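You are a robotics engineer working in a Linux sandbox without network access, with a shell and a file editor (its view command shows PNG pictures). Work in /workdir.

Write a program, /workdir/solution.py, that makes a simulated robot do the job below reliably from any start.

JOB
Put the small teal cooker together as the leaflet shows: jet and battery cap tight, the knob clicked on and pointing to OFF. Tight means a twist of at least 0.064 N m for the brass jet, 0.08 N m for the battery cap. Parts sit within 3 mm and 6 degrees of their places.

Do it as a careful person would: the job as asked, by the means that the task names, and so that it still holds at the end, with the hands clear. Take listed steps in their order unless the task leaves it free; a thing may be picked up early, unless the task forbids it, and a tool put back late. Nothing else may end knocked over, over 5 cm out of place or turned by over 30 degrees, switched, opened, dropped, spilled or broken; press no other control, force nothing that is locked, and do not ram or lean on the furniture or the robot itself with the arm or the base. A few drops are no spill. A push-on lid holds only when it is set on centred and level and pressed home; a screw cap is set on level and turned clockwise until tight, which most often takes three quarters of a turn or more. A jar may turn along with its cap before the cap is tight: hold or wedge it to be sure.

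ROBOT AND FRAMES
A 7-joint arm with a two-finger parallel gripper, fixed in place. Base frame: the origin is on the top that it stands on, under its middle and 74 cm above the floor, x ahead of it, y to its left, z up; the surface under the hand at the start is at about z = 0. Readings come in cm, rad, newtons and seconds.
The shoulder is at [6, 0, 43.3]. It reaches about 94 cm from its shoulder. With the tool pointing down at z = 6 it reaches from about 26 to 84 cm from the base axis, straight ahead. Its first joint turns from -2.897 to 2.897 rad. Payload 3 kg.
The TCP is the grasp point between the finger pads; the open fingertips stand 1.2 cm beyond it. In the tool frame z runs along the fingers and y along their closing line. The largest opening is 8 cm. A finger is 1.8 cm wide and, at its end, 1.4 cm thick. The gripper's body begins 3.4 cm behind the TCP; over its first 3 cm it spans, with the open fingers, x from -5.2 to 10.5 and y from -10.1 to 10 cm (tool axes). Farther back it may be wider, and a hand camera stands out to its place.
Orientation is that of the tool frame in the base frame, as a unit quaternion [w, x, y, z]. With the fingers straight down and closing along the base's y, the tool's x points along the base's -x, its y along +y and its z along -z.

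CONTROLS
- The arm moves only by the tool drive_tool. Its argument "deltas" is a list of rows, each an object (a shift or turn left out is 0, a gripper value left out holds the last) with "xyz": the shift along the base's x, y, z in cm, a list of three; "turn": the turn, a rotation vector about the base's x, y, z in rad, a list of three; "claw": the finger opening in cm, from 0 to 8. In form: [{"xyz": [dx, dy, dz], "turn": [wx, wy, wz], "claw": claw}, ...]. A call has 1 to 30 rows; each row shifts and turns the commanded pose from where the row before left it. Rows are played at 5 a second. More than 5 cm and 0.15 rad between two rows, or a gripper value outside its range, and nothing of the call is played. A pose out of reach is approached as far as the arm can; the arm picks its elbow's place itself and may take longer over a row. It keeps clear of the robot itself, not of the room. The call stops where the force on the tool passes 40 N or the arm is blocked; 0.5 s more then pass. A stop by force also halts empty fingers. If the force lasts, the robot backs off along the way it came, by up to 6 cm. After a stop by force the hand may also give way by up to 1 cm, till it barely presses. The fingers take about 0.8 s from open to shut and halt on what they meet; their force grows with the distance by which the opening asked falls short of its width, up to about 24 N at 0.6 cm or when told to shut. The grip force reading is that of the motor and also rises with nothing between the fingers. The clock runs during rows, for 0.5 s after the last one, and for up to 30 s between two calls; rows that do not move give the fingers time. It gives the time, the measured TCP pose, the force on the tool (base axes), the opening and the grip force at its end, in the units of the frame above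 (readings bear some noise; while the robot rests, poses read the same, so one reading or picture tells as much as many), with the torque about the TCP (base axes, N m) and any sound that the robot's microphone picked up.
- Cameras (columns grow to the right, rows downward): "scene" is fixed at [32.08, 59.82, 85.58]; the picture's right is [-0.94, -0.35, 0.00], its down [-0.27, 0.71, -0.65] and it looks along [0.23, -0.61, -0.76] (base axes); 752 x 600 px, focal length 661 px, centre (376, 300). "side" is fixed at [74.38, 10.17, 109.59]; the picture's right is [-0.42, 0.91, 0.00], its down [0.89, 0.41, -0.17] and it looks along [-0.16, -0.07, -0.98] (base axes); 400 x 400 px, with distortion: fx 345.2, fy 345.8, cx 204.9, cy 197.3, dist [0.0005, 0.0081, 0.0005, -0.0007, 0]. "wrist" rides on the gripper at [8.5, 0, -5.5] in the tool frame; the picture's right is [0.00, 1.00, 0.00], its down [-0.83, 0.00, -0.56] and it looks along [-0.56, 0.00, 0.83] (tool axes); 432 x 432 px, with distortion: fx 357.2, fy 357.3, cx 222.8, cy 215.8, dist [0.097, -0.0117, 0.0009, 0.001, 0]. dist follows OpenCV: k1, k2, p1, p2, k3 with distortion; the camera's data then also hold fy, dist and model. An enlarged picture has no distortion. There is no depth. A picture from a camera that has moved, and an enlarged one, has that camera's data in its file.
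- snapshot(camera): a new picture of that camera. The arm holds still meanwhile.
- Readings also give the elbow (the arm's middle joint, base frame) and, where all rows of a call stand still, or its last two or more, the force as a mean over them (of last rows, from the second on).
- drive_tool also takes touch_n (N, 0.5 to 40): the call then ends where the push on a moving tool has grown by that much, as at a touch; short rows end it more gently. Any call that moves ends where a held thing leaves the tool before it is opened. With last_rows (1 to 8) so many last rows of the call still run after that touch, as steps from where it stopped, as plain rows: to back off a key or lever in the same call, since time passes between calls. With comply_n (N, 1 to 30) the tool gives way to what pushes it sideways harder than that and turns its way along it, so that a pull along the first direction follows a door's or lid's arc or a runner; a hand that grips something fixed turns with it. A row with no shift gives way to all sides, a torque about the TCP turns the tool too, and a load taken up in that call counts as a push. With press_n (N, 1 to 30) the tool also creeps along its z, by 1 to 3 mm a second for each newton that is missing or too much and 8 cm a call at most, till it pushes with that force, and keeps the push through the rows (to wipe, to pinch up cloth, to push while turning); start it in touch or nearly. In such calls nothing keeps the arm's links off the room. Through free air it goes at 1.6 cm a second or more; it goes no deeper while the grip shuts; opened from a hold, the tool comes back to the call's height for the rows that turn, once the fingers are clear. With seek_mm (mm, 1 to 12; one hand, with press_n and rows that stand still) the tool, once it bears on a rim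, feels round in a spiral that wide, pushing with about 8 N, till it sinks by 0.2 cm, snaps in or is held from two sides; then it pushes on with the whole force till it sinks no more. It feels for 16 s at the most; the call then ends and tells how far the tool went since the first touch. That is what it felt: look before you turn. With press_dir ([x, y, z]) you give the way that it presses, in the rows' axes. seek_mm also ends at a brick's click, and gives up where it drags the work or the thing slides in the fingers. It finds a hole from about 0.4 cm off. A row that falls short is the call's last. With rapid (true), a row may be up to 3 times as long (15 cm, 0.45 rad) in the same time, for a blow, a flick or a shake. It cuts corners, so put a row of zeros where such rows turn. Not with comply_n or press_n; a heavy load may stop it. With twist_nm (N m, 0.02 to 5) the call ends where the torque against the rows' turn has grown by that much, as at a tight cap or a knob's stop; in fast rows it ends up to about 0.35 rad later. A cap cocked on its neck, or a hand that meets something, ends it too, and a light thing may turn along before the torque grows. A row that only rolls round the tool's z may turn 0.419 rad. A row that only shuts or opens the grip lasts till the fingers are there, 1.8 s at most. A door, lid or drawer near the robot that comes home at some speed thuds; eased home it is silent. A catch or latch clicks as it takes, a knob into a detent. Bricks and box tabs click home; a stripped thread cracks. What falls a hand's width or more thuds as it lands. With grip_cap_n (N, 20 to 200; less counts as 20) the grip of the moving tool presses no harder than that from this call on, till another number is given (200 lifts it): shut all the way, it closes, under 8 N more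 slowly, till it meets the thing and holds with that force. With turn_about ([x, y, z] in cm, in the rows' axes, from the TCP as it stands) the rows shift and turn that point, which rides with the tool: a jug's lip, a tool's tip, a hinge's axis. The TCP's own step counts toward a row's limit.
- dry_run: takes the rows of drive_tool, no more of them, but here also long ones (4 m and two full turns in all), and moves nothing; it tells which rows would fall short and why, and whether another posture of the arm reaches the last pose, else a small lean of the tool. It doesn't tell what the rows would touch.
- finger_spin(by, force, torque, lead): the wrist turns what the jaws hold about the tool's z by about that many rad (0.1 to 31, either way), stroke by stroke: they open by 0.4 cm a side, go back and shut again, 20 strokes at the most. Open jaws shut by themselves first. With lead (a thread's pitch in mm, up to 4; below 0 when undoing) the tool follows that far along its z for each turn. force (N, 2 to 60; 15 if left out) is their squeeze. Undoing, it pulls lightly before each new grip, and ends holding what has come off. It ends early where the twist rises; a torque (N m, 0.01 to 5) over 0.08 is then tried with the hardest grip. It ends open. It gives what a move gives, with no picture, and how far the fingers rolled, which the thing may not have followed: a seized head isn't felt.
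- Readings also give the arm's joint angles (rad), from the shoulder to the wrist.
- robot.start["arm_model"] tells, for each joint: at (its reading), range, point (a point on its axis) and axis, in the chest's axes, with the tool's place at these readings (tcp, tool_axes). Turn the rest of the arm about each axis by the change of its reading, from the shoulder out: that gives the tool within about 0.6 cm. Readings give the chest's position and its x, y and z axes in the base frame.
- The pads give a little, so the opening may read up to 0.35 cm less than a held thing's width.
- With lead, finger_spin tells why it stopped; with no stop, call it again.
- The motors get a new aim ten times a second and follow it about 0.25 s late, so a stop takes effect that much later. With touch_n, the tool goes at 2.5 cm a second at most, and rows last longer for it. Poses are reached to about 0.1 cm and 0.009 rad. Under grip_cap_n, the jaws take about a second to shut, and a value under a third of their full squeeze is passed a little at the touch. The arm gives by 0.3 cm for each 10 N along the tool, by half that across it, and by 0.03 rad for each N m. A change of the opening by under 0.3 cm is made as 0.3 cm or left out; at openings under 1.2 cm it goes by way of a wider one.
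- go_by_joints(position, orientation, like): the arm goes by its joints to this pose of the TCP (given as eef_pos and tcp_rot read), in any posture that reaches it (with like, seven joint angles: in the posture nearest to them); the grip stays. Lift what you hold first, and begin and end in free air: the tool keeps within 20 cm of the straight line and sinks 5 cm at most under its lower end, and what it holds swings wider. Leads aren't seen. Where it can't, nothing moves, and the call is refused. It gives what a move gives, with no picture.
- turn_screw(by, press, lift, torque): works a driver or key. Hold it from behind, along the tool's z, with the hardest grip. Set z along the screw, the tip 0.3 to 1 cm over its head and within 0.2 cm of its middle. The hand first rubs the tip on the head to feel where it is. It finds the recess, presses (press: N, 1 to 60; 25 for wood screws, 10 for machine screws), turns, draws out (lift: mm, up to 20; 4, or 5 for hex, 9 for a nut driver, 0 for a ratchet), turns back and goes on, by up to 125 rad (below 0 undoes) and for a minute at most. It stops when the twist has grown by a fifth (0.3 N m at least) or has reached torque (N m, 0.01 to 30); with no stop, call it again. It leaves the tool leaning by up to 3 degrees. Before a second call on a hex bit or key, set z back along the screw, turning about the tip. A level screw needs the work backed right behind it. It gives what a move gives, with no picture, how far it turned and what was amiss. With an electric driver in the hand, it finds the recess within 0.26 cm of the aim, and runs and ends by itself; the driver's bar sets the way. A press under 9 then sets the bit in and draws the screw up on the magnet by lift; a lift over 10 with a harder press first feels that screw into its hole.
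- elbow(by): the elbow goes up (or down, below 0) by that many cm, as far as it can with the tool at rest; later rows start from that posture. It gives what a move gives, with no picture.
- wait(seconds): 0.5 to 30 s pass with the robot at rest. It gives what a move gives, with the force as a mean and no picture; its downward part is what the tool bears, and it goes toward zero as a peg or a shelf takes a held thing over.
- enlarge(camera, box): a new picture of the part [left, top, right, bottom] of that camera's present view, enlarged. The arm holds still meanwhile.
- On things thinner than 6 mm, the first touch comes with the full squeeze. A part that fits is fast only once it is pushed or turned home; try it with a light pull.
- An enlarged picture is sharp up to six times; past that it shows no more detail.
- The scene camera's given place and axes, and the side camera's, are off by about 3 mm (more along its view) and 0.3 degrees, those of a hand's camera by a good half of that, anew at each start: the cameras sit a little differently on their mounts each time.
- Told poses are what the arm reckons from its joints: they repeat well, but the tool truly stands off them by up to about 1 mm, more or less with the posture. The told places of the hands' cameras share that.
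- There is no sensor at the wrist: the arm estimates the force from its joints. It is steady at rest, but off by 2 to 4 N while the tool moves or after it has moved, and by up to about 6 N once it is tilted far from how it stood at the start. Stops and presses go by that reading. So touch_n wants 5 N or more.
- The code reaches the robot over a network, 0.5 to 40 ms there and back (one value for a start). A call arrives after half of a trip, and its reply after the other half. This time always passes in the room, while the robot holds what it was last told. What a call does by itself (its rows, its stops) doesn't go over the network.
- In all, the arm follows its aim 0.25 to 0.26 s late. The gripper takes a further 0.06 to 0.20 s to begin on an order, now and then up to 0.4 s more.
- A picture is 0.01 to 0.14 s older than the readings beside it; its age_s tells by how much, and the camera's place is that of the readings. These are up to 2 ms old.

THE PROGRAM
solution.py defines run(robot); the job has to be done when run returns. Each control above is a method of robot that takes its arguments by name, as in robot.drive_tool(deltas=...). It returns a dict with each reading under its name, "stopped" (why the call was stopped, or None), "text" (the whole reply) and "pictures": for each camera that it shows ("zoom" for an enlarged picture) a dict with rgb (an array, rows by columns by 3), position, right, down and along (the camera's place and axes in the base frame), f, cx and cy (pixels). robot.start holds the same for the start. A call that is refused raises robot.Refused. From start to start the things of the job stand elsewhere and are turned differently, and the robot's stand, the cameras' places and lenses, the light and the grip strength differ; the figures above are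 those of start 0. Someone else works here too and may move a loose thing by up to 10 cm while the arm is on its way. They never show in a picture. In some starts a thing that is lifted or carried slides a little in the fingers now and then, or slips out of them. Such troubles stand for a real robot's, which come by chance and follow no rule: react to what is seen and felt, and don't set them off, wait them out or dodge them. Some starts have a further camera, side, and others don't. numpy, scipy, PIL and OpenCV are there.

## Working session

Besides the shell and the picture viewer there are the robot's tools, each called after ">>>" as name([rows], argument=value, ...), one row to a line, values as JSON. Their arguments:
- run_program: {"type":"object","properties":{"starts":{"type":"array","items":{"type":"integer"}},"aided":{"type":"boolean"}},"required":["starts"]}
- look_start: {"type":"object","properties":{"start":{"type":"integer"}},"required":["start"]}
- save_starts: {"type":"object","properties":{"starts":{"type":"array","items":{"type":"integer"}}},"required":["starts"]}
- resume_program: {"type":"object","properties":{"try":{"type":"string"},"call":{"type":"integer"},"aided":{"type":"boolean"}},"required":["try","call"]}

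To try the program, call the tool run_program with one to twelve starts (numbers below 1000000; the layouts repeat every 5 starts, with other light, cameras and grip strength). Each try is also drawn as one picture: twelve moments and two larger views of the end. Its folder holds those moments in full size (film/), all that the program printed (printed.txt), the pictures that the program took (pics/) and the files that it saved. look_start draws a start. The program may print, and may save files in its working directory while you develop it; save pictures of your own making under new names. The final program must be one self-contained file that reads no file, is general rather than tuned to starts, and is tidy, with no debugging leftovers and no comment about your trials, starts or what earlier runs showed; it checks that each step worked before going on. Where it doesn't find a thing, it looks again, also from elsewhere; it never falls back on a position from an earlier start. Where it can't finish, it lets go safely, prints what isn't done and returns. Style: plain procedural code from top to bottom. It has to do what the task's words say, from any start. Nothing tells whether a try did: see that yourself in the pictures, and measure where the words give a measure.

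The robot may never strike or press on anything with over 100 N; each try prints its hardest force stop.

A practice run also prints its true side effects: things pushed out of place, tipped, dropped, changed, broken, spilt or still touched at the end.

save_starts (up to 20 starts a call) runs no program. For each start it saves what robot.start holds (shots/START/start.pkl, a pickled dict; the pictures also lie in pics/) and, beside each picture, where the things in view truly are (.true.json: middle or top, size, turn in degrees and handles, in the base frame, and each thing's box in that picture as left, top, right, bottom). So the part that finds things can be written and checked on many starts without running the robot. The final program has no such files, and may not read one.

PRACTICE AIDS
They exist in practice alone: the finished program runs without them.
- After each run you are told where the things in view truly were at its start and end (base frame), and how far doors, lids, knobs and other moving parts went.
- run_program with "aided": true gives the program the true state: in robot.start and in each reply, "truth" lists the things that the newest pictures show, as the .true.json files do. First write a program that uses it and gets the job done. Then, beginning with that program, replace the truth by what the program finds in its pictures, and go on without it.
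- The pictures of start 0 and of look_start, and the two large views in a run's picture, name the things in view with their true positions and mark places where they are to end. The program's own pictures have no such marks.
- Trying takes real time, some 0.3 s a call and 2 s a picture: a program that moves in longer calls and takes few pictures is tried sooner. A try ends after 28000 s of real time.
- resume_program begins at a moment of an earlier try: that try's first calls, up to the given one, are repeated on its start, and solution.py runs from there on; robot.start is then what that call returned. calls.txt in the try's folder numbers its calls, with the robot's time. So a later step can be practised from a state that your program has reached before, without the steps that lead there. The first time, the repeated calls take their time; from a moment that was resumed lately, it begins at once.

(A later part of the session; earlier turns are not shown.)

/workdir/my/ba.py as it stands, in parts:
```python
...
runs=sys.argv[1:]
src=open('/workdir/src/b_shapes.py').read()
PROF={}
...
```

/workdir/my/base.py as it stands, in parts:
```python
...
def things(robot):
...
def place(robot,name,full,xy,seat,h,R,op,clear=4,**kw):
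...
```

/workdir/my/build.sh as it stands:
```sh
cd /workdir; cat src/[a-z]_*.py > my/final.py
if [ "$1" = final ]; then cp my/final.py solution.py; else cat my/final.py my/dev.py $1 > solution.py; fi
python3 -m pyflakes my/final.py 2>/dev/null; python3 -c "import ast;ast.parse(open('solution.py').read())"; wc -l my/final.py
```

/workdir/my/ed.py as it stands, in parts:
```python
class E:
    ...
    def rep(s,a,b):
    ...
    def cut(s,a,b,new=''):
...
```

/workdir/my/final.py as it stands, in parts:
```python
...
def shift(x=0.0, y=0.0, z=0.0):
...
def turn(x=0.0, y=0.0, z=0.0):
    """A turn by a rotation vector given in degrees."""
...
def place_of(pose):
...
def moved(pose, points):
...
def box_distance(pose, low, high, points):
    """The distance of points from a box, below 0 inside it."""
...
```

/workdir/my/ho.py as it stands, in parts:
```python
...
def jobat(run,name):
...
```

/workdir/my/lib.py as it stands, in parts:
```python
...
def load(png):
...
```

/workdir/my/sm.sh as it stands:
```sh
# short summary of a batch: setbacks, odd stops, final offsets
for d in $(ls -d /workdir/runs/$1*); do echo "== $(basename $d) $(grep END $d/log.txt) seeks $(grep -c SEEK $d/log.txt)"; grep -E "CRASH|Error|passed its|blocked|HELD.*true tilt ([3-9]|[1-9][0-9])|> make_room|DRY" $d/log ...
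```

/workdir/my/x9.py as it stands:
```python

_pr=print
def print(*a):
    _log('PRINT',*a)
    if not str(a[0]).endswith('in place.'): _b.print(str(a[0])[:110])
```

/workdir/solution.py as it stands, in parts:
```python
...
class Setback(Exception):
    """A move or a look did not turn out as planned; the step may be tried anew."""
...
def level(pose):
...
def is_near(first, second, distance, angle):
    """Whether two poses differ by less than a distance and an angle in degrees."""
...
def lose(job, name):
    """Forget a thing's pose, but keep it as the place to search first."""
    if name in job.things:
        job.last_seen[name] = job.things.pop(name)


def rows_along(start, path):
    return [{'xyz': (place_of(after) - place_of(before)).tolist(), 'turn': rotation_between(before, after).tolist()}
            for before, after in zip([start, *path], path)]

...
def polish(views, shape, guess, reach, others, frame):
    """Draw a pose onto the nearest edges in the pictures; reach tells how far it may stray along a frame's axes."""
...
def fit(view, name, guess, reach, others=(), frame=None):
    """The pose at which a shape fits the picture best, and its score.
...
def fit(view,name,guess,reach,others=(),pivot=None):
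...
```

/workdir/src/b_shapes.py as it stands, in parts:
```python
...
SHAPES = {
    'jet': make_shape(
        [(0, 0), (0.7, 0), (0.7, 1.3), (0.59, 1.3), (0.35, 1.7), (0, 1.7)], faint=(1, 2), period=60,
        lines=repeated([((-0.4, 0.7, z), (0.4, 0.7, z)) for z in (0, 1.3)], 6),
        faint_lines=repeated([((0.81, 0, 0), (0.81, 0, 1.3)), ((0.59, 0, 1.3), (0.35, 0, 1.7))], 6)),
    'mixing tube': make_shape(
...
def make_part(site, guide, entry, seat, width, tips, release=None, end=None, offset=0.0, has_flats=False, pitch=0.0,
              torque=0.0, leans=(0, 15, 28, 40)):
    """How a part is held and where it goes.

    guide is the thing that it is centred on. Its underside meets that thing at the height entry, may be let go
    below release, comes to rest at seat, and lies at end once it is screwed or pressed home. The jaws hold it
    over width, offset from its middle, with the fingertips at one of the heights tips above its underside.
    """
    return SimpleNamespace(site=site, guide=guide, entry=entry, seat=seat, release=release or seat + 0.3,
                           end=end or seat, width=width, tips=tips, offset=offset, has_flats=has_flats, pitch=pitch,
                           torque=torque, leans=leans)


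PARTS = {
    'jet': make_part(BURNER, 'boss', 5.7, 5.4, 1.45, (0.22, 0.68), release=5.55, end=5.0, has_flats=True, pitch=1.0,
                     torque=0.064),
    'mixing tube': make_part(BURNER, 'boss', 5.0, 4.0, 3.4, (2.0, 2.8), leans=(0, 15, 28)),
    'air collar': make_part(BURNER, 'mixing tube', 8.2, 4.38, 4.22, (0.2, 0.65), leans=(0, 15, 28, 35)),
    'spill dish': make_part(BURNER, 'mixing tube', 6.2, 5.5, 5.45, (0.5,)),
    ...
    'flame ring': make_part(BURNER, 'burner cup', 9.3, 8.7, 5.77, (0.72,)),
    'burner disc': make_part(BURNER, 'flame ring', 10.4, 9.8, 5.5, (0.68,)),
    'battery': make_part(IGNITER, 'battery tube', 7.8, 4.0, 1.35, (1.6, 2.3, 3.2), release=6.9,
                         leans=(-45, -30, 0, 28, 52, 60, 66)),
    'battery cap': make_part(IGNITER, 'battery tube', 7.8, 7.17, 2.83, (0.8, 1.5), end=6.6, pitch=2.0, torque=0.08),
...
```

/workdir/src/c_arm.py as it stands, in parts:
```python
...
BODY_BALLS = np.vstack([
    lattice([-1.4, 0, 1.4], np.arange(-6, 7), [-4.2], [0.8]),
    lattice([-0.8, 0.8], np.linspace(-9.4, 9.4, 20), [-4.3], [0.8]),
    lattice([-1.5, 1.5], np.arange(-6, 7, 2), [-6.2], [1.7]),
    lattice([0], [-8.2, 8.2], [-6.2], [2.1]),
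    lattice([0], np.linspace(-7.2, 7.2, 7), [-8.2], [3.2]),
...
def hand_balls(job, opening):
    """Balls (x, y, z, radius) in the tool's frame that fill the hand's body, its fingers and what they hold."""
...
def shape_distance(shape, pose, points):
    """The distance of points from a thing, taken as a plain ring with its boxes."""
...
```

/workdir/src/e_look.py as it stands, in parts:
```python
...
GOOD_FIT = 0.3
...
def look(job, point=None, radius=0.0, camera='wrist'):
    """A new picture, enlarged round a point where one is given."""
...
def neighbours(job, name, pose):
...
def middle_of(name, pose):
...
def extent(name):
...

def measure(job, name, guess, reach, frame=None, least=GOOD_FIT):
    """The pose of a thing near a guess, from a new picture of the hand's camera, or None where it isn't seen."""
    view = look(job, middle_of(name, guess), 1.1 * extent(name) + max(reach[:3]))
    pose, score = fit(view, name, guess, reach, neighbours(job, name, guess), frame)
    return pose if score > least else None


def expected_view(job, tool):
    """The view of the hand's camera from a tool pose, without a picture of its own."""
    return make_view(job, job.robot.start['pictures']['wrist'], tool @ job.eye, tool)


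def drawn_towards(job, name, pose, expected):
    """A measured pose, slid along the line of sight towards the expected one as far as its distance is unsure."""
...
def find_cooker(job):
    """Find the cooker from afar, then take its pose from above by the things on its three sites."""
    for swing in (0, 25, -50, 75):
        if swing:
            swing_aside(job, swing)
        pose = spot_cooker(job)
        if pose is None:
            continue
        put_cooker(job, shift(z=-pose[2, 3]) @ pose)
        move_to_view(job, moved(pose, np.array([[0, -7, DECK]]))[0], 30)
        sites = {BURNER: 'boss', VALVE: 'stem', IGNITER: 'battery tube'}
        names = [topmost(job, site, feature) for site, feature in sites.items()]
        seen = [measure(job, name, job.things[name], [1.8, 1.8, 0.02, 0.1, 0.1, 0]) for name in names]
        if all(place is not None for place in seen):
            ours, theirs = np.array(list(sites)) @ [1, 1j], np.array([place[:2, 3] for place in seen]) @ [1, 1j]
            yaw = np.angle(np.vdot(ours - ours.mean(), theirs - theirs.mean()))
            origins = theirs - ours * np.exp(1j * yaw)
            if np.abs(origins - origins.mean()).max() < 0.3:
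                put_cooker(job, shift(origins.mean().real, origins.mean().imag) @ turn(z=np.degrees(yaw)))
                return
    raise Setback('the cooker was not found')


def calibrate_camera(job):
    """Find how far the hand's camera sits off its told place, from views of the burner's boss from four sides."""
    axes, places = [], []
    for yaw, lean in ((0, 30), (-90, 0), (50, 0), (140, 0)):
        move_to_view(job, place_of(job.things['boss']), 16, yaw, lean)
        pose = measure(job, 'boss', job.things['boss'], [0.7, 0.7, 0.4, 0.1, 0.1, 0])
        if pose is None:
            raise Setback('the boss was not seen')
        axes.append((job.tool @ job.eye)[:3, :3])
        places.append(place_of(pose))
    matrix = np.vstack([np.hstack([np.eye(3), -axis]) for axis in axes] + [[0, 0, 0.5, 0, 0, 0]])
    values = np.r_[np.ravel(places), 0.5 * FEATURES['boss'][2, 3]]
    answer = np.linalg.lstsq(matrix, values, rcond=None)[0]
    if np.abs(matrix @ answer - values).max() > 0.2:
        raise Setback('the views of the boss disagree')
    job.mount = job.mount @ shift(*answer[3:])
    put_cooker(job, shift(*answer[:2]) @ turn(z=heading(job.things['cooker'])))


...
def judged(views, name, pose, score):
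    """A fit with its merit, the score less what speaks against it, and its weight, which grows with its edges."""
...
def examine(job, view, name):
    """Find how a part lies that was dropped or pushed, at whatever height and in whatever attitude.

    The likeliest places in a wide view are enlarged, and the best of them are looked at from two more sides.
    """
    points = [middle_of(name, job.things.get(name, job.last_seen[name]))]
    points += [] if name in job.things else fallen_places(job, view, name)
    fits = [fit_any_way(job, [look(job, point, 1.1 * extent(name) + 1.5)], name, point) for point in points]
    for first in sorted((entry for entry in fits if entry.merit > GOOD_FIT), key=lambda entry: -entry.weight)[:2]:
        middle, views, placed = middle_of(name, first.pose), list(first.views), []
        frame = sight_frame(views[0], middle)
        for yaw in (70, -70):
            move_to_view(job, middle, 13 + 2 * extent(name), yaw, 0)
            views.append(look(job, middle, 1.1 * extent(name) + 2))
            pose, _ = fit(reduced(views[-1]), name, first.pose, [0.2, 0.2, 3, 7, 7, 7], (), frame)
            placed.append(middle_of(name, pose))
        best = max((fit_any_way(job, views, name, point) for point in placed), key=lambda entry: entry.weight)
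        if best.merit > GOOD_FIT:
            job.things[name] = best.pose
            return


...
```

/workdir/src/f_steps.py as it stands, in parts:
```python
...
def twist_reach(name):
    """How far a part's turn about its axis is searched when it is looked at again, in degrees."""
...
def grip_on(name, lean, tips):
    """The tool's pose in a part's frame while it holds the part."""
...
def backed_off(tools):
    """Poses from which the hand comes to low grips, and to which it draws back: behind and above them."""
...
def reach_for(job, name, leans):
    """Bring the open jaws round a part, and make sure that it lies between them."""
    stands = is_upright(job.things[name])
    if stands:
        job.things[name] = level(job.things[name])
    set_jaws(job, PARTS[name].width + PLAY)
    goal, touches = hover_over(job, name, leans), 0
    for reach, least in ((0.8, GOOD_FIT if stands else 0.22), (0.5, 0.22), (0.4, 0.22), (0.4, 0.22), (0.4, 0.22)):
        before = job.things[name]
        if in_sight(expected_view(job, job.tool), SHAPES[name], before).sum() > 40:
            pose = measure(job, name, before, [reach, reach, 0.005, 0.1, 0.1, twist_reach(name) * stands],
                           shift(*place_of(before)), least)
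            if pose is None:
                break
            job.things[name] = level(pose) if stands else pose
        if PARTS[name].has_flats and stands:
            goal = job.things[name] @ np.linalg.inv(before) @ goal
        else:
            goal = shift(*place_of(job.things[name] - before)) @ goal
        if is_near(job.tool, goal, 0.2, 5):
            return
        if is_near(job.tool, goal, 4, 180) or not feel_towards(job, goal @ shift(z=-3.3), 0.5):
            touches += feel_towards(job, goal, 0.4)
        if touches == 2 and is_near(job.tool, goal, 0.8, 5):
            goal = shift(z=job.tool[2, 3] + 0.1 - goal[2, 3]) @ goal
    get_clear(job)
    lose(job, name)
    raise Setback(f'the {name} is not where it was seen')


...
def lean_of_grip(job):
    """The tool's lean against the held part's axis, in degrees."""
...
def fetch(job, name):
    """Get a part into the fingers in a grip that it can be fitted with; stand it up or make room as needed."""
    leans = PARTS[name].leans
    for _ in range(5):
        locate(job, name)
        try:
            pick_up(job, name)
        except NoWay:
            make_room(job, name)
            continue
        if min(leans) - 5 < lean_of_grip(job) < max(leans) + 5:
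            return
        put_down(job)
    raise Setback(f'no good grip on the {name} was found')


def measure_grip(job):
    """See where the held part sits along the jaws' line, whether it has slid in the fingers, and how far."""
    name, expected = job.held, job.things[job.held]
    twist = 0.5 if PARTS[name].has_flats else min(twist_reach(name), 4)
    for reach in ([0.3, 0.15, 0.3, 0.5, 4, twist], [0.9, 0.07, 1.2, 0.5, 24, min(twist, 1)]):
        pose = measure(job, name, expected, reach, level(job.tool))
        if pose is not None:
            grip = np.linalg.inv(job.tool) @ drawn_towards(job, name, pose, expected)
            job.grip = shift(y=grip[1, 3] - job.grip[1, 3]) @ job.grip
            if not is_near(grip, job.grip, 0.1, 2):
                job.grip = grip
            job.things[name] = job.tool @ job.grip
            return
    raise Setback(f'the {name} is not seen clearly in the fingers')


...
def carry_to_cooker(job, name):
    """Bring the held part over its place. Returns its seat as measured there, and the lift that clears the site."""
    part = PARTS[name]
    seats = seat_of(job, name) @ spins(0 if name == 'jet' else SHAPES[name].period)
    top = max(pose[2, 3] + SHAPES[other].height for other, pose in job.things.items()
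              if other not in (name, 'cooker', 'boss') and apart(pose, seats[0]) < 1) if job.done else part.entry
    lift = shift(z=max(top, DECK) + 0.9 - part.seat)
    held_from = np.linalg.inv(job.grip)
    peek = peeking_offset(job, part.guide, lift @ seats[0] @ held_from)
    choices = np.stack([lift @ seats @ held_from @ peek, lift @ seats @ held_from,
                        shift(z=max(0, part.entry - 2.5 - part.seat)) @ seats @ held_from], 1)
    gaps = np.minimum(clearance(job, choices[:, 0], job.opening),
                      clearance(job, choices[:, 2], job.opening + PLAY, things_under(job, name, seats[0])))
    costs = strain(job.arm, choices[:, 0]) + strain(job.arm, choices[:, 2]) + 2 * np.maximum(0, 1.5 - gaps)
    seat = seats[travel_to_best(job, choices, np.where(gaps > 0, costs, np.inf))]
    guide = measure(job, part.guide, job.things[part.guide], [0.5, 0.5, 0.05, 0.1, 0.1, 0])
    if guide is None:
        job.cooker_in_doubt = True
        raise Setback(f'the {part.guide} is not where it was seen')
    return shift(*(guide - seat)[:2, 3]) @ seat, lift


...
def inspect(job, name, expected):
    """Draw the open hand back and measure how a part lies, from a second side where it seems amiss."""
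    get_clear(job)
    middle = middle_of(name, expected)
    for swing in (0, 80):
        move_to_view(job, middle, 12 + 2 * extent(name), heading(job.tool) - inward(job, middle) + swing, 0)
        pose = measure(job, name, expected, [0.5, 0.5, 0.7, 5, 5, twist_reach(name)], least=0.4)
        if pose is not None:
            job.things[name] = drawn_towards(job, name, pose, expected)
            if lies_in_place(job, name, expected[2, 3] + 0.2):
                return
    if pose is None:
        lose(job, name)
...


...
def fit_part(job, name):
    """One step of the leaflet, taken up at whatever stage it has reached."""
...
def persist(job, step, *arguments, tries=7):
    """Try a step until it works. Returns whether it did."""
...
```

```bash
cd /workdir; export OMP_NUM_THREADS=1; cat > my/ho2.py <<'EOF'
import sys; sys.argv=[0,'battery',1]
exec(open('/workdir/my/ho.py').read().split("if __name__")[0])
job=jobat('038_start26','battery'); job.opening=2.55; pose=job.things['battery']; print(place_of(pose),job.boxes['plate'][0][:3,3])
balls=hand_balls(job,2.55)
for lean in (28,45,52,60,66):
  for tips in (1.6,2.3,3.2):
    out=[]
    for yaw in (140,150,160,170,180):
      t=shift(*place_of(pose))@turn(z=yaw)@grip_on('battery',lean,tips); ch=np.stack([backed_off(t),t,shift(z=1.5)@t]); c=moved(ch,balls[:,:3])
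      g={n[-3:]:(shape_distance(SHAPES[n],p,c)-balls[:,3]).min() for n,p in job.things.items() if n in('battery cap',)}
      g['pl']=(box_distance(*job.boxes['plate'],c)-balls[:,3]).min(); g['gr']=(box_distance(*job.boxes['ground'],c)-balls[:,3])[:,:len(BODY_BALLS)].min()
      g['co']=(np.maximum(np.linalg.norm((c-job.arm.points[0])[...,:2],axis=-1)-10.5,10-c[...,2])-balls[:,3]).min()
      out.append('%d:'%yaw+','.join('%s%.1f'%(k,v) for k,v in g.items() if v<.3))
    print(lean,tips,' '.join(out))
EOF
python3 my/ho2.py; grep -h -B2 "GRIP battery y" runs/027*/log.txt | grep -E "GRIP|drive" | cut -c1-70 | tail -12; ls -d runs/027*
```

```text
[17.03982245 -3.13445422  0.99986977] [ 6.01  0.02 10.02]
28 1.6 140:pl-2.6,co-5.2 150:pl-1.5,co-5.6 160:pl-0.5,co-5.8 170:co-5.8 180:co-5.5
28 2.3 140:pl-1.9,co-5.2 150:pl-1.5,co-5.6 160:pl-0.5,co-5.8 170:co-5.8 180:co-5.5
28 3.2 140:pl-1.7,co-5.2 150:pl-1.0,co-5.6 160:pl-0.5,co-5.8 170:co-5.8 180:co-5.5
45 1.6 140:pl-1.7,co-2.5 150:pl-0.8,co-2.6 160:cap-0.2,co-2.6 170:cap-0.2,co-2.6 180:cap-0.2,co-2.5
45 2.3 140:pl-2.0,co-2.5 150:pl-0.8,co-2.6 160:co-2.6 170:co-2.6 180:co-2.5
45 3.2 140:pl-1.7,co-2.5 150:pl-0.8,co-2.6 160:co-2.6 170:co-2.6 180:co-2.5
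52 1.6 140:pl-1.7,co-1.2 150:cap0.1,pl-0.5,co-1.2 160:cap-1.0,co-1.2 170:cap-1.0,co-1.2 180:cap-1.0,co-1.2
52 2.3 140:pl-1.7,co-1.2 150:pl-0.5,co-1.2 160:cap-0.3,co-1.2 170:cap-0.3,co-1.2 180:cap-0.3,co-1.2
52 3.2 140:pl-1.7,co-1.2 150:pl-0.5,co-1.2 160:co-1.2 170:co-1.2 180:co-1.2
60 1.6 140:cap0.3,pl-1.3,co0.2 150:cap0.0,pl-0.1,co0.3 160:cap-1.1 170:cap-1.2 180:cap-1.5,co0.3
60 2.3 140:pl-1.3,co0.2 150:cap0.1,pl-0.1,co0.3 160:cap-1.1 170:cap-1.2 180:cap-1.3,co0.3
60 3.2 140:pl-1.3,co0.2 150:cap0.2,pl-0.1,co0.3 160:cap-0.4 170:cap-0.4 180:cap-0.4,co0.3
66 1.6 140:cap-0.4,pl-1.1,gr0.0 150:cap-0.4,pl0.2,gr0.0 160:cap-1.1,gr0.0 170:cap-1.5,gr0.0 180:cap-1.5,gr0.0
66 2.3 140:cap0.3,pl-1.1 150:cap-0.0,pl0.2 160:cap-1.1 170:cap-1.3 180:cap-1.5
66 3.2 140:pl-1.1 150:cap0.1,pl0.1 160:cap-1.1 170:cap-1.2 180:cap-1.2
217 359 . drive_tool 11  [19.56 10.59 9.39] F [0.3 0.6 -0.1] op 2.52 J
217 359 GRIP battery yaw -180 lean 52
212 339 . drive_tool 11  [19.74 10.53 9.42] F [0.1 -2.5 0.1] op 2.52 J
212 339 GRIP battery yaw 180 lean 52
217 354 . drive_tool 11  [19.53 10.47 9.43] F [-0.7 -0.2 -2.9] op 2.58
217 354 GRIP battery yaw -180 lean 52
232 365 . drive_tool 12  [22.09 -4.14 9.49] F [-0.1 0.4 -0.5] op 2.59 
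232 365 GRIP battery yaw 150 lean 52
247 378 . drive_tool 6  [22.11 -4.19 9.44] F [1.4 1.0 1.0] op 2.59 J [
247 378 GRIP battery yaw 150 lean 52
241 376 . drive_tool 12  [19.86 12.37 8.72] F [0.7 -1.9 4.7] op 2.55 J
241 376 GRIP battery yaw -180 lean 60
runs/027_start10
runs/027_start13
runs/027_start17
runs/027_start22
runs/027_start27
runs/027_start32
runs/027_start4
runs/027_start8
```

```bash
cd /workdir; awk '$1>=150 && $1<=172' runs/038_start21/log.txt | grep -vE "^[0-9]+ [0-9]+ fit|> " | sed -E 's/J \[[^]]*\]//; s/ t [0-9.]+//; s/STOP stopped in row/ST/; s/: the force.*//' | cut -c1-150; for s in 21 24 34; do n=$(grep "disc slipped" runs/038_start$s/log.txt | cut -d' ' -f1); awk -v n=$n '$1>=n-4 && $1<=n && $3=="."' runs/038_start$s/log.txt | sed -E 's/J \[[^]]*\]//' | cut -c1-110; grep -E "^$n .*(slipped|left)" runs/038_start$s/calls.txt; echo; done
```

```text
150 276 . drive_tool 12  [35.30 -4.10 7.94] F [-1.4 -0.5 0.1] op 6.92   
150 276 GRIP burner cup yaw 170 lean 28
151 276 FIT v54 reach_for |burner cup| s 0.68 [32.66 -3.58 0.98] yaw -0.0 tilt 0.0 d [0.12 0.09 0.00] TRUE err [0.06 0.02 -0.02] tilt 0 yaw 90.0
152 278 . drive_tool 5 touch [34.23 -3.90 5.87] F [-1.5 0.6 0.8] op 6.92   
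153 281 . drive_tool 9 touch [32.69 -3.57 2.97] F [-2.4 -0.3 1.7] op 6.92   
154 281 FIT v55 reach_for |burner cup| s 0.62 [32.65 -3.56 0.98] yaw -0.0 tilt 0.0 d [-0.01 0.02 0.00] TRUE err [0.05 0.04 -0.02] tilt 0 yaw 90.0
155 283 . drive_tool 2  [32.70 -3.56 2.99] F [-2.8 0.0 1.6] op 5.72   
156 284 . drive_tool 4  [32.72 -3.53 7.48] F [-1.1 1.0 -0.9] op 5.72   
158 290 . drive_tool 20  [28.56 -44.14 11.20] F [-0.2 -0.5 0.7] op 5.7   
159 290 FIT v56 carry_to_cooker |mixing tube| s 0.69 [26.44 -40.11 4.01] yaw -2.8 tilt 0.4 d [0.07 -0.06 0.01] TRUE err [0.04 -0.01 0.01] tilt 0 yaw 8
160 290 FIT v57 measure_grip |burner cup| s 0.32 [28.63 -44.00 8.89] yaw -52.3 tilt 0.3 d [-0.04 0.12 -0.30] TRUE err [0.03 0.20 0.59] tilt 5 yaw 37.0
160 290 HELD burner cup err [-0.02 0.29 0.80] true tilt 5 est tilt 0.3 change [-0.13 0.14 -0.10]
161 292 . drive_tool 4  [26.47 -40.34 11.27] F [-0.2 -0.4 -0.6] op 5.7   
162 293 . drive_tool 2 touch [26.52 -40.39 10.97] F [-1.3 0.2 6.1] op 5.7   
163 295 . drive_tool 17 touch [26.46 -40.29 9.97] F [0.1 1.4 2.3] op 5.7   ST 8
164 295 FIT v58 measure_grip |burner cup| s 0.26 [26.51 -40.31 7.50] yaw -52.2 tilt 1.9 d [0.22 -0.12 -0.37] TRUE err [0.11 -0.11 0.60] tilt 9 yaw 37.
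165 295 FIT v59 measure_grip |burner cup| s 0.53 [26.41 -40.09 7.49] yaw -52.0 tilt 8.8 d [-0.01 -0.07 -0.38] TRUE err [0.01 0.11 0.59] tilt 9 yaw 37.
165 295 HELD burner cup err [-0.04 0.20 0.79] true tilt 9 est tilt 8.8 change [-0.11 -0.05 -0.17]
166 311 . drive_tool 5 SEEK [26.53 -39.84 9.75] F [-2.1 -0.5 0.5] op 5.7   ST 5: it sank and bears again, or is held from two sides; 
167 311 FIT v60 measure_grip |burner cup| s 0.30 [26.48 -39.70 7.32] yaw -52.6 tilt 6.7 d [0.15 -0.02 -0.13] TRUE err [-0.12 0.20 0.12] tilt 0 yaw 36.
167 311 HELD burner cup err [-0.18 0.32 0.27] true tilt 0 est tilt 8.4 change [0.00 0.01 0.00]
168 312 . drive_tool 2  [26.54 -39.83 9.75] F [-1.0 0.1 0.1] op 6.9   
169 313 . drive_tool 3  [26.58 -39.79 12.51] F [-0.1 -1.5 -1.0] op 6.9   
171 315 . drive_tool 6  [25.76 -38.58 17.72] F [-1.2 1.4 -0.5] op 6.9   
172 315 FIT v61 inspect |burner cup| s 0.68 [26.53 -39.96 7.21] yaw -52.5 tilt 0.3 d [-0.07 0.16 0.01] TRUE err [0.03 -0.06 0.01] tilt 0 yaw 36.0
172 315 PRINT The burner cup is in place.
202 352 . drive_tool 2  [41.23 -7.73 3.16] F [-1.0 -0.1 0.5] op 5.47   
203 353 . drive_tool 4  [41.22 -7.79 7.70] F [-1.6 -0.7 -1.6] op 5.47   
205 356 . drive_tool 19  [36.67 -20.59 9.75] F [-0.6 0.6 0.6] op 0.0   STOP stopped in row 7: the held thing l

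211 397 . drive_tool 2  [42.59 -6.13 3.19] F [2.0 -1.2 -0.1] op 5.48   
212 399 . drive_tool 4  [42.54 -6.13 7.69] F [2.0 -1.9 -2.6] op 5.48   
214 402 . drive_tool 19  [37.00 -22.40 10.15] F [1.5 -1.6 -1.6] op 2.11   STOP stopped in row 9: the held thin

200 332 . drive_tool 2  [42.64 -6.19 3.14] F [1.8 -0.2 1.8] op 5.49   
201 333 . drive_tool 4  [42.63 -6.17 7.61] F [1.5 -0.9 -1.0] op 5.49   
203 338 . drive_tool 19  [31.47 -38.99 14.02] F [1.4 -1.5 -1.2] op 1.54   STOP stopped in row 16: the held thi
```

```bash
cd /workdir; for d in runs/033* runs/038*; do echo -n "${d#runs/0??_}: "; awk '/ > set_down/{first=1} / (HELD|held) /{if(first){first=0; if($3=="HELD"){s=$0; sub(/.* HELD /,"",s); sub(/err.*true tilt/,"t",s); sub(/est tilt [0-9.]+ change/,"",s); printf "%s; ",s}}} /slipped/{printf "DROP %s %s; ",$6,$7}' $d/log.txt; echo; done; cat runs/033*/log.txt runs/038*/log.txt | grep "FIT.*measure_grip" | awk -F'|' '{split($3,a," "); n[$2]++; v[$2]=v[$2]" "a[2]} END{for(k in n){m=split(v[k],x," "); asort(x); print k,m,x[1],x[2],x[int(m*.1)+1],x[int(m/2)]}}' 2>/dev/null || python3 - <<'EOF'
import glob,re,collections,numpy as np
D=collections.defaultdict(list)
for f in glob.glob('/workdir/runs/03[38]*/log.txt'):
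    for m in re.finditer(r'measure_grip \|(.*?)\| s ([-\d.]+)',open(f).read()): D[m[1]].append(float(m[2]))
for k,v in D.items(): v=sorted(v); print(k,len(v),v[:4],np.median(v))
EOF
```

```text
start15: DROP burner cup; DROP burner disc; DROP burner disc; 
start16: 
start17: DROP pot rest; 
start18: DROP mixing tube; 
start19: 
start20: 
start21: burner cup t 5  [-0.13 0.14 -0.10]; DROP burner disc; battery t 0  [-0.02 -0.07 -0.00]; 
start23: burner cup t 1  [0.00 -0.17 -0.07]; 
start24: DROP burner disc; 
start25: 
start26: battery t 0  [0.12 -0.00 0.30]; 
start28: spill dish t 0  [-0.07 -0.09 -0.07]; 
start29: 
start30: 
start31: 
start33: 
start34: DROP burner disc; pot rest t 4  [-0.01 0.45 -0.33]; 
pot rest 34 0.51 0.53 0.53 0.57
battery 44 0.36 0.54 0.58 0.68
burner cup 36 0.26 0.30 0.33 0.55
battery cap 41 0.41 0.42 0.47 0.54
burner disc 34 0.55 0.60 0.61 0.68
mixing tube 34 0.61 0.61 0.62 0.66
air collar 34 0.59 0.61 0.61 0.65
jet 34 0.49 0.52 0.55 0.63
dial ring 35 0.57 0.58 0.58 0.61
knob 36 0.54 0.55 0.56 0.63
flame ring 34 0.58 0.59 0.60 0.63
spill dish 37 0.49 0.51 0.61 0.65
```

```bash
cd /workdir; ls my | tr '\n' ' '; grep -l "job_" my/*.py my/*.sh; echo; sed -n 1,30p my/res.py 2>/dev/null; grep -n "fit_part burner disc" runs/038_start{21,24,34}/log.txt runs/033_start15/log.txt; ls runs/038_start24 | grep -v "^v[0-9]" | tr '\n' ' '; ls runs/038_start24/pics | head -4
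```

```text
ba.pkl ba.py base.py build.sh cal0.npy cap.py dev.py e.py e1.py ed.py feas.py feas1.py feas2.py final.py ho.py ho2.py lg.sh lib.py m.png m2.png m_side.png m_top.png meas.py meas2.py meas3.py meas4.py sf.py show.sh sl.sh sm.sh t.py t1.py t2.py t3.py td.py tf.py top.txt ts.py tw.py v.py vt.py x1.py x2.py x3.py x4.py x5.py x6.py x7.py x8.py x9.py my/dev.py
my/feas.py
my/ho.py

runs/038_start21/log.txt:280:194 341 > fit_part burner disc
runs/038_start21/log.txt:298:206 358 > fit_part burner disc
runs/038_start24/log.txt:309:203 387 > fit_part burner disc
runs/038_start24/log.txt:327:215 403 > fit_part burner disc
runs/038_start34/log.txt:274:192 322 > fit_part burner disc
runs/038_start34/log.txt:292:204 339 > fit_part burner disc
runs/033_start15/log.txt:311:212 388 > fit_part burner disc
runs/033_start15/log.txt:329:224 403 > fit_part burner disc
runs/033_start15/log.txt:356:244 440 > fit_part burner disc
runs/033_start15/log.txt:384:265 477 > fit_part burner disc
calls.txt film film.png fits.pkl job_112.pkl job_135.pkl job_159.pkl job_181.pkl job_203.pkl job_215.pkl job_248.pkl job_272.pkl job_310.pkl job_332.pkl job_37.pkl job_371.pkl job_73.pkl job_79.pkl log.txt pics printed.txt solution.py 000_scene.json
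000_scene.png
000_side.json
000_side.png
```

```bash
cd /workdir; cat > my/rs.py <<'EOF'
# python3 my/rs.py RUN CALL "name,name" [extra.py] : solution.py that resumes fit_part(s) from a saved job
import sys,pickle,base64,json,os,glob
run,call,names=sys.argv[1:4]; d='/workdir/runs/'+run
pics={os.path.basename(f)[4:-5]:json.load(open(f)) for f in glob.glob(d+'/pics/000_*.json') if 'true' not in f}
from PIL import Image
for k in pics: pics[k]['shape']=Image.open(d+'/pics/000_%s.png'%k).size[::-1]
blob=base64.b64encode(pickle.dumps((pickle.load(open(d+'/job_%s.pkl'%call,'rb')),pics))).decode()
open('/tmp/rs_x.py','w').write(open('/workdir/my/x9.py').read()+'''
def _run(robot):
    import base64
    state,pics=_pk.loads(base64.b64decode(%r))
    for p in pics.values(): p['rgb']=np.zeros((*p['shape'],3),np.uint8)
    robot.start={'pictures':pics}
    job=SimpleNamespace(robot=robot,**state); _before(job)
    for name in %r:
        if not persist(job,fit_part,name): break
        print(name,'done')
def _before(job): pass
'''%(blob,names.split(','))+(open(sys.argv[4]).read() if len(sys.argv)>4 else ''))
os.system('sh /workdir/my/build.sh /tmp/rs_x.py')
EOF
cat runs/038_start24/pics/000_wrist.json | head -c 400; echo
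cd my; cat > e.py <<'EOF'
from ed import E
b=E('b_shapes.py')
b.rep("10.4, 9.8, 5.5, (0.68,)),","10.4, 9.8, 5.5, (0.3,), release=10.25),")
b.rep("""release=6.9,
                         leans=(-45, -30, 0, 28, 52, 60, 66)),""","""release=6.9,
                         leans=(0, 28, 52, 60, 66), least_lean=-50),""")
b.rep("torque=0.0, leans=(0, 15, 28, 40)):","torque=0.0, leans=(0, 15, 28, 40), least_lean=-5):")
b.rep("torque=torque, leans=leans)","torque=torque, leans=leans, least_lean=least_lean)")
b.rep("""at one of the heights tips above its underside.
""","""at one of the heights tips above its underside.
    Standing, it is taken at one of the tool's leans; after a fall, any lean down to least_lean will do.
""")
f=E('f_steps.py')
f.rep("    leans = PARTS[name].leans\n    for _","    for _")
f.rep("if min(leans) - 5 < lean_of_grip(job) < max(leans) + 5:","if PARTS[name].least_lean < lean_of_grip(job) < max(PARTS[name].leans) + 5:")
f.rep("SHAPES[name], before).sum() > 40:","SHAPES[name], before, neighbours(job, name, before)).sum() > 40:")
f.rep("""    for reach in ([0.3, 0.15, 0.3, 0.5, 4, twist], [0.9, 0.07, 1.2, 0.5, 24, min(twist, 1)]):
        pose = measure(job, name, expected, reach, level(job.tool))
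        if pose is not None:
            grip = np.linalg.inv(job.tool) @ drawn_towards(job, name, pose, expected)
            job.grip = shift(y=grip[1, 3] - job.grip[1, 3]) @ job.grip
            if not is_near(grip, job.grip, 0.1, 2):
                job.grip = grip
            job.things[name] = job.tool @ job.grip
            return
    raise Setback(f'the {name} is not seen clearly in the fingers')
""","""    pose, score = measure(job, name, expected, [0.3, 0.15, 0.3, 0.5, 4, twist], level(job.tool))
    if score < 0.5:
        slid, slid_score = measure(job, name, expected, [0.9, 0.07, 1.2, 0.5, 24, min(twist, 1)], level(job.tool))
        if slid_score > score + 0.05:
            pose, score = slid, slid_score
    if score < GOOD_FIT:
        raise Setback(f'the {name} is not seen clearly in the fingers')
    grip = np.linalg.inv(job.tool) @ drawn_towards(job, name, pose, expected)
    job.grip = shift(y=grip[1, 3] - job.grip[1, 3]) @ job.grip
    if not is_near(grip, job.grip, 0.1, 2):
        job.grip = grip
    job.things[name] = job.tool @ job.grip
""")
f.rep("""            pose = measure(job, name, before, [reach, reach, 0.005, 0.1, 0.1, twist_reach(name) * stands],
                           shift(*place_of(before)), least)
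            if pose is None:
""","""            pose, score = measure(job, name, before, [reach, reach, 0.005, 0.1, 0.1, twist_reach(name) * stands],
                                  shift(*place_of(before)))
            if score < least:
""")
f.rep("""    guide = measure(job, part.guide, job.things[part.guide], [0.5, 0.5, 0.05, 0.1, 0.1, 0])
    if guide is None:""","""    guide, score = measure(job, part.guide, job.things[part.guide], [0.5, 0.5, 0.05, 0.1, 0.1, 0])
    if score < GOOD_FIT:""")
f.rep("""        pose = measure(job, name, expected, [0.5, 0.5, 0.7, 5, 5, twist_reach(name)], least=0.4)
        if pose is not None:""","""        pose, score = measure(job, name, expected, [0.5, 0.5, 0.7, 5, 5, twist_reach(name)])
        if score > 0.4:""")
f.rep("""    if pose is None:
        lose(job, name)
        raise Setback(f'the {name} is not seen in its place')""","""    if score <= 0.4:
        lose(job, name)
        raise Setback(f'the {name} is not seen in its place')""")
g=E('e_look.py')
g.cut("def measure(","def expected_view",'''def measure(job, name, guess, reach, frame=None):
    """The pose of a thing near a guess and its score, from a new picture of the hand's camera."""
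    view = look(job, middle_of(name, guess), 1.1 * extent(name) + max(reach[:3]))
    return fit(view, name, guess, reach, neighbours(job, name, guess), frame)


''')
g.rep("""        if all(place is not None for place in seen):
            ours, theirs = np.array(list(sites)) @ [1, 1j], np.array([place[:2, 3] for place in seen]) @ [1, 1j]""","""        if min(score for _, score in seen) > GOOD_FIT:
            ours, theirs = np.array(list(sites)) @ [1, 1j], np.array([place[:2, 3] for place, _ in seen]) @ [1, 1j]""")
g.rep("""        pose = measure(job, 'boss', job.things['boss'], [0.7, 0.7, 0.4, 0.1, 0.1, 0])
        if pose is None:""","""        pose, score = measure(job, 'boss', job.things['boss'], [0.7, 0.7, 0.4, 0.1, 0.1, 0])
        if score < GOOD_FIT:""")
g.rep("""        if best.merit > GOOD_FIT:
            job.things[name] = best.pose
""","""        if name in job.things:
            reach, standing = np.array([0.3, 0.3, 0.02, 0.1, 0.1, 3]), job.things[name]
            standing = judged(views, name, *polish(views, SHAPES[name], standing, reach, (), standing))
            best = standing if standing.merit > best.merit - 0.04 else best
        if best.merit > GOOD_FIT:
            job.things[name] = best.pose
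""")
EOF
python3 e.py; cd ..; grep -n "measure(" src/*.py | wc -l; awk 'length>120{print FILENAME":"FNR":"$0}' src/*.py; python3 my/rs.py 038_start24 203 "burner disc"
```

```text
{"position": [36.14, -18.9, 32.61], "right": [-0.0, 1.0, 0.0009], "down": [0.8266, -0.0005, 0.5628], "along": [0.5628, 0.0007, -0.8266], "f": 357.2, "cx": 222.8, "cy": 215.8, "fy": 357.3, "dist": [0.097, -0.0117, 0.0009, 0.001, 0], "model": "radial", "age_s": 0.044}
8
1501 my/final.py
```

```bash
cd /workdir; cat > my/rs.py <<'EOF'
# python3 my/rs.py RUN:CALL[,RUN:CALL..] "name,name" [extra.py] : solution.py that resumes fit_part(s) from a saved job
import sys,pickle,base64,json,os,glob
from PIL import Image
names=sys.argv[2]; S=[]
for rc in sys.argv[1].split(','):
    run,call=rc.split(':'); d='/workdir/runs/'+run
    pics={os.path.basename(f)[4:-5]:json.load(open(f)) for f in glob.glob(d+'/pics/000_*.json') if 'true' not in f}
    for k in pics: pics[k]['shape']=Image.open(d+'/pics/000_%s.png'%k).size[::-1]
    S.append((pickle.load(open(d+'/job_%s.pkl'%call,'rb')),pics))
blob=base64.b64encode(pickle.dumps(S)).decode()
open('/tmp/rs_x.py','w').write(open('/workdir/my/x9.py').read()+'''
def _run(robot):
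    import base64
    here=np.array(robot.wait(seconds=.5)['eef_pos'])
    state,pics=min(_pk.loads(base64.b64decode(%r)),key=lambda s:np.linalg.norm(place_of(s[0]['tool'])-here))
    for p in pics.values(): p['rgb']=np.zeros((*p['shape'],3),np.uint8)
    robot.start={'pictures':pics}
    job=SimpleNamespace(robot=robot,**{'snaps':0,**state}); _before(job)
    for name in %r:
        if not persist(job,fit_part,name): break
        print(name,'done')
def _before(job): pass
'''%(blob,names.split(','))+(open(sys.argv[3]).read() if len(sys.argv)>3 else ''))
os.system('sh /workdir/my/build.sh /tmp/rs_x.py')
EOF
python3 my/rs.py 038_start24:203,038_start21:194,038_start34:192 "burner disc,battery"
```

```text
1501 my/final.py
```

>>> resume_program(try="038_start24", call=203, aided=true)

```text
start 24: the program ran to its end; ended at 449 s after 47 calls; force stops 0; side effects: none; picture: runs/039_start24/film.png
truly, at the start (base frame, cm): small teal cooker middle [28.6, -39.1, 4.2], turned 89.0 degrees; mixing tube middle [35.5, -19.5, 3.1], turned 91.0 degrees; copper air collar middle [35.1, -11.3, 1.7], turned 91.0 degrees; spill dish middle [22.6, -14.7, 1.8], turned 91.0 degrees; burner cup middle [34.0, -2.2, 2.1], turned 91.0 degrees; brass flame ring middle [43.0, -15.5, 1.9], turned 91.0 degrees; black burner disc middle [42.6, -6.1, 1.7], turned 91.0 degrees; black pot rest middle [23.5, -67.2, 4.3], turned 90.0 degrees; spark battery middle [18.4, -1.9, 3.5], turned 91.0 degrees; chrome dial ring middle [40.0, -75.3, 1.5], turned 90.0 degrees; brass jet middle [39.9, -58.3, 1.9], turned 90.0 degrees; battery cap middle [25.2, -1.8, 2.4], turned 91.0 degrees; pointer knob middle [39.9, -66.6, 2.3], turned 90.0 degrees; cooker parts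 board middle [30.5, -10.5, 1.1], turned 91.0 degrees
truly, at the end (base frame, cm): small teal cooker middle [28.6, -39.0, 4.2], turned 89.0 degrees; mixing tube middle [26.8, -38.9, 6.1], turned 89.0 degrees; copper air collar middle [26.8, -39.0, 5.1], turned 50.0 degrees; spill dish middle [26.8, -39.0, 6.3], turned 110.0 degrees; burner cup middle [26.7, -38.9, 8.3], turned 30.0 degrees; brass flame ring middle [26.7, -38.9, 9.6], turned 56.0 degrees; black burner disc middle [26.7, -38.9, 10.5], turned 38.0 degrees; black pot rest middle [23.5, -67.2, 4.3], turned 90.0 degrees; spark battery middle [40.3, -46.3, 6.5], turned 117.0 degrees; chrome dial ring middle [40.0, -75.3, 1.5], turned 90.0 degrees; brass jet middle [26.7, -39.0, 5.9], turned -91.0 degrees; battery cap middle [25.2, -1.8, 2.4], turned 91.0 degrees; pointer knob middle [39.9, -66.6, 2.3], turned 90.0 degrees; cooker parts board middle [29.0, -67.2, 0.5], turned 90.0 degrees; cooker parts board middle [30.5, -10.5, 1.1], turned 91.0 degrees; cooker leaflet middle [-4.0, -42.4, 13.3], turned 100.0 degrees
burner disc
battery
```

>>> resume_program(try="038_start21", call=194, aided=true)

```text
start 21: the program ran to its end; ended at 424 s after 64 calls; force stops 0; side effects: none; picture: runs/040_start21/film.png
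truly, at the start (base frame, cm): small teal cooker middle [28.3, -40.1, 4.2], turned 87.0 degrees; mixing tube middle [33.9, -20.9, 3.1], turned 90.0 degrees; copper air collar middle [33.7, -12.7, 1.7], turned 90.0 degrees; spill dish middle [21.1, -16.0, 1.8], turned 90.0 degrees; burner cup middle [32.6, -3.6, 2.1], turned 90.0 degrees; brass flame ring middle [41.5, -17.0, 1.9], turned 90.0 degrees; black burner disc middle [41.3, -7.6, 1.7], turned 90.0 degrees; black pot rest middle [23.2, -68.2, 4.3], turned 90.0 degrees; spark battery middle [17.0, -3.2, 3.5], turned 90.0 degrees; chrome dial ring middle [39.8, -76.3, 1.5], turned 90.0 degrees; brass jet middle [39.6, -59.3, 1.9], turned 90.0 degrees; battery cap middle [23.8, -3.1, 2.4], turned 90.0 degrees; pointer knob middle [39.7, -67.6, 2.3], turned 90.0 degrees; cooker parts board middle [29.1, -11.9, 1.1], turned 90.0 degrees
truly, at the end (base frame, cm): small teal cooker middle [28.3, -40.1, 4.2], turned 87.0 degrees; mixing tube middle [26.5, -39.9, 6.1], turned 92.0 degrees; copper air collar middle [26.5, -40.0, 5.1], turned 49.0 degrees; spill dish middle [26.4, -40.0, 6.3], turned 108.0 degrees; burner cup middle [26.5, -40.0, 8.3], turned 36.0 degrees; brass flame ring middle [26.5, -40.0, 9.6], turned 68.0 degrees; black burner disc middle [26.5, -40.0, 10.5], turned 37.0 degrees; black pot rest middle [23.2, -68.2, 4.3], turned 90.0 degrees; spark battery middle [39.8, -47.7, 6.5], turned 118.0 degrees; chrome dial ring middle [39.8, -76.3, 1.5], turned 90.0 degrees; brass jet middle [26.4, -40.0, 5.9], turned 147.0 degrees; battery cap middle [32.6, -3.6, 2.4], turned 101.0 degrees; pointer knob middle [39.7, -67.6, 2.3], turned 90.0 degrees; cooker parts board middle [28.7, -68.2, 0.5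], turned 90.0 degrees; cooker parts board middle [29.1, -11.9, 1.1], turned 90.0 degrees; cooker leaflet middle [-1.7, -40.5, 13.3], turned 84.0 degrees
burner disc
battery
```

```bash
cd /workdir; for r in 039_start24 040_start21; do grep -E "held |HELD|touch.*STOP|SEEK|GRIP|make_room|inspect|DRY" runs/$r/log.txt | sed -E 's/J \[[^]]*\]//; s/ t [0-9.]+//; s/STOP stopped in row/ST/; s/: the force.*//' | cut -c1-140; echo; done
```

```text
4 392 GRIP burner disc yaw 170 lean 28
14 405 HELD burner disc err [-0.05 0.02 0.39] true tilt 4 est tilt 0.4 change [-0.03 -0.04 -0.13]
17 411 . drive_tool 13 touch [26.84 -39.02 11.90] F [1.4 -1.8 0.0] op 5.48   ST 11
18 411 held burner disc err [-0.02 0.08 0.16] true tilt 0 est tilt 0.2 change [0.01 0.03 -0.00]
23 415 FIT v6 inspect |burner disc| s 0.73 [26.71 -38.91 9.71] yaw -51.3 tilt 0.9 d [0.06 -0.05 -0.09] TRUE err [0.01 -0.01 -0.09] tilt 0 ya
26 420 GRIP battery yaw 150 lean 60
38 436 held battery err [-0.08 0.03 -0.02] true tilt 0 est tilt 0.3 change [-0.12 0.06 -0.04]
41 443 . drive_tool 30 touch [40.40 -46.29 9.18] F [1.3 -1.2 -0.2] op 1.33   ST 19
42 443 held battery err [0.10 0.03 -0.03] true tilt 0 est tilt 0.5 change [0.16 -0.07 -0.00]
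47 449 FIT v12 inspect |battery| s 0.58 [40.38 -46.25 4.02] yaw 28.7 tilt 0.5 d [0.04 0.06 0.02] TRUE err [0.08 0.05 0.02] tilt 0 yaw 117.0

4 347 GRIP burner disc yaw 170 lean 28
14 359 HELD burner disc err [0.04 0.04 0.49] true tilt 5 est tilt 0.3 change [-0.12 0.08 -0.22]
17 364 . drive_tool 12 touch [26.52 -40.03 12.06] F [-0.5 -0.7 1.3] op 5.45   ST 10
18 364 held burner disc err [0.02 0.02 0.17] true tilt 0 est tilt 0.7 change [-0.04 -0.03 -0.10]
23 369 FIT v6 inspect |burner disc| s 0.67 [26.58 -40.12 9.72] yaw -52.5 tilt 0.5 d [0.20 -0.10 -0.08] TRUE err [0.08 -0.12 -0.08] tilt 0 ya
25 371 DRY would fall short: row 14, 15 (row 14: the arm would meet the robot's body; short by 0.5 cm and 0.0 rad; no clear posture reaches 
25 371 > make_room battery
28 376 GRIP battery cap yaw 170 lean 40
43 396 GRIP battery yaw 160 lean 60
55 411 held battery err [0.02 0.01 0.03] true tilt 0 est tilt 0.3 change [0.01 0.02 0.00]
58 418 . drive_tool 30 touch [39.78 -47.68 9.29] F [-2.1 -0.5 0.1] op 1.3   ST 18
59 418 held battery err [-0.00 0.05 0.13] true tilt 0 est tilt 0.3 change [0.00 0.00 0.00]
64 424 FIT v14 inspect |battery| s 0.59 [39.78 -47.63 4.04] yaw 17.5 tilt 0.6 d [0.02 0.01 0.04] TRUE err [-0.02 0.07 0.04] tilt 0 yaw 118.0
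```

```bash
cd /workdir; rm -rf src_ctx6; cp -r src src_ctx6
sh my/build.sh my/x9.py
```

```text
1501 my/final.py
```

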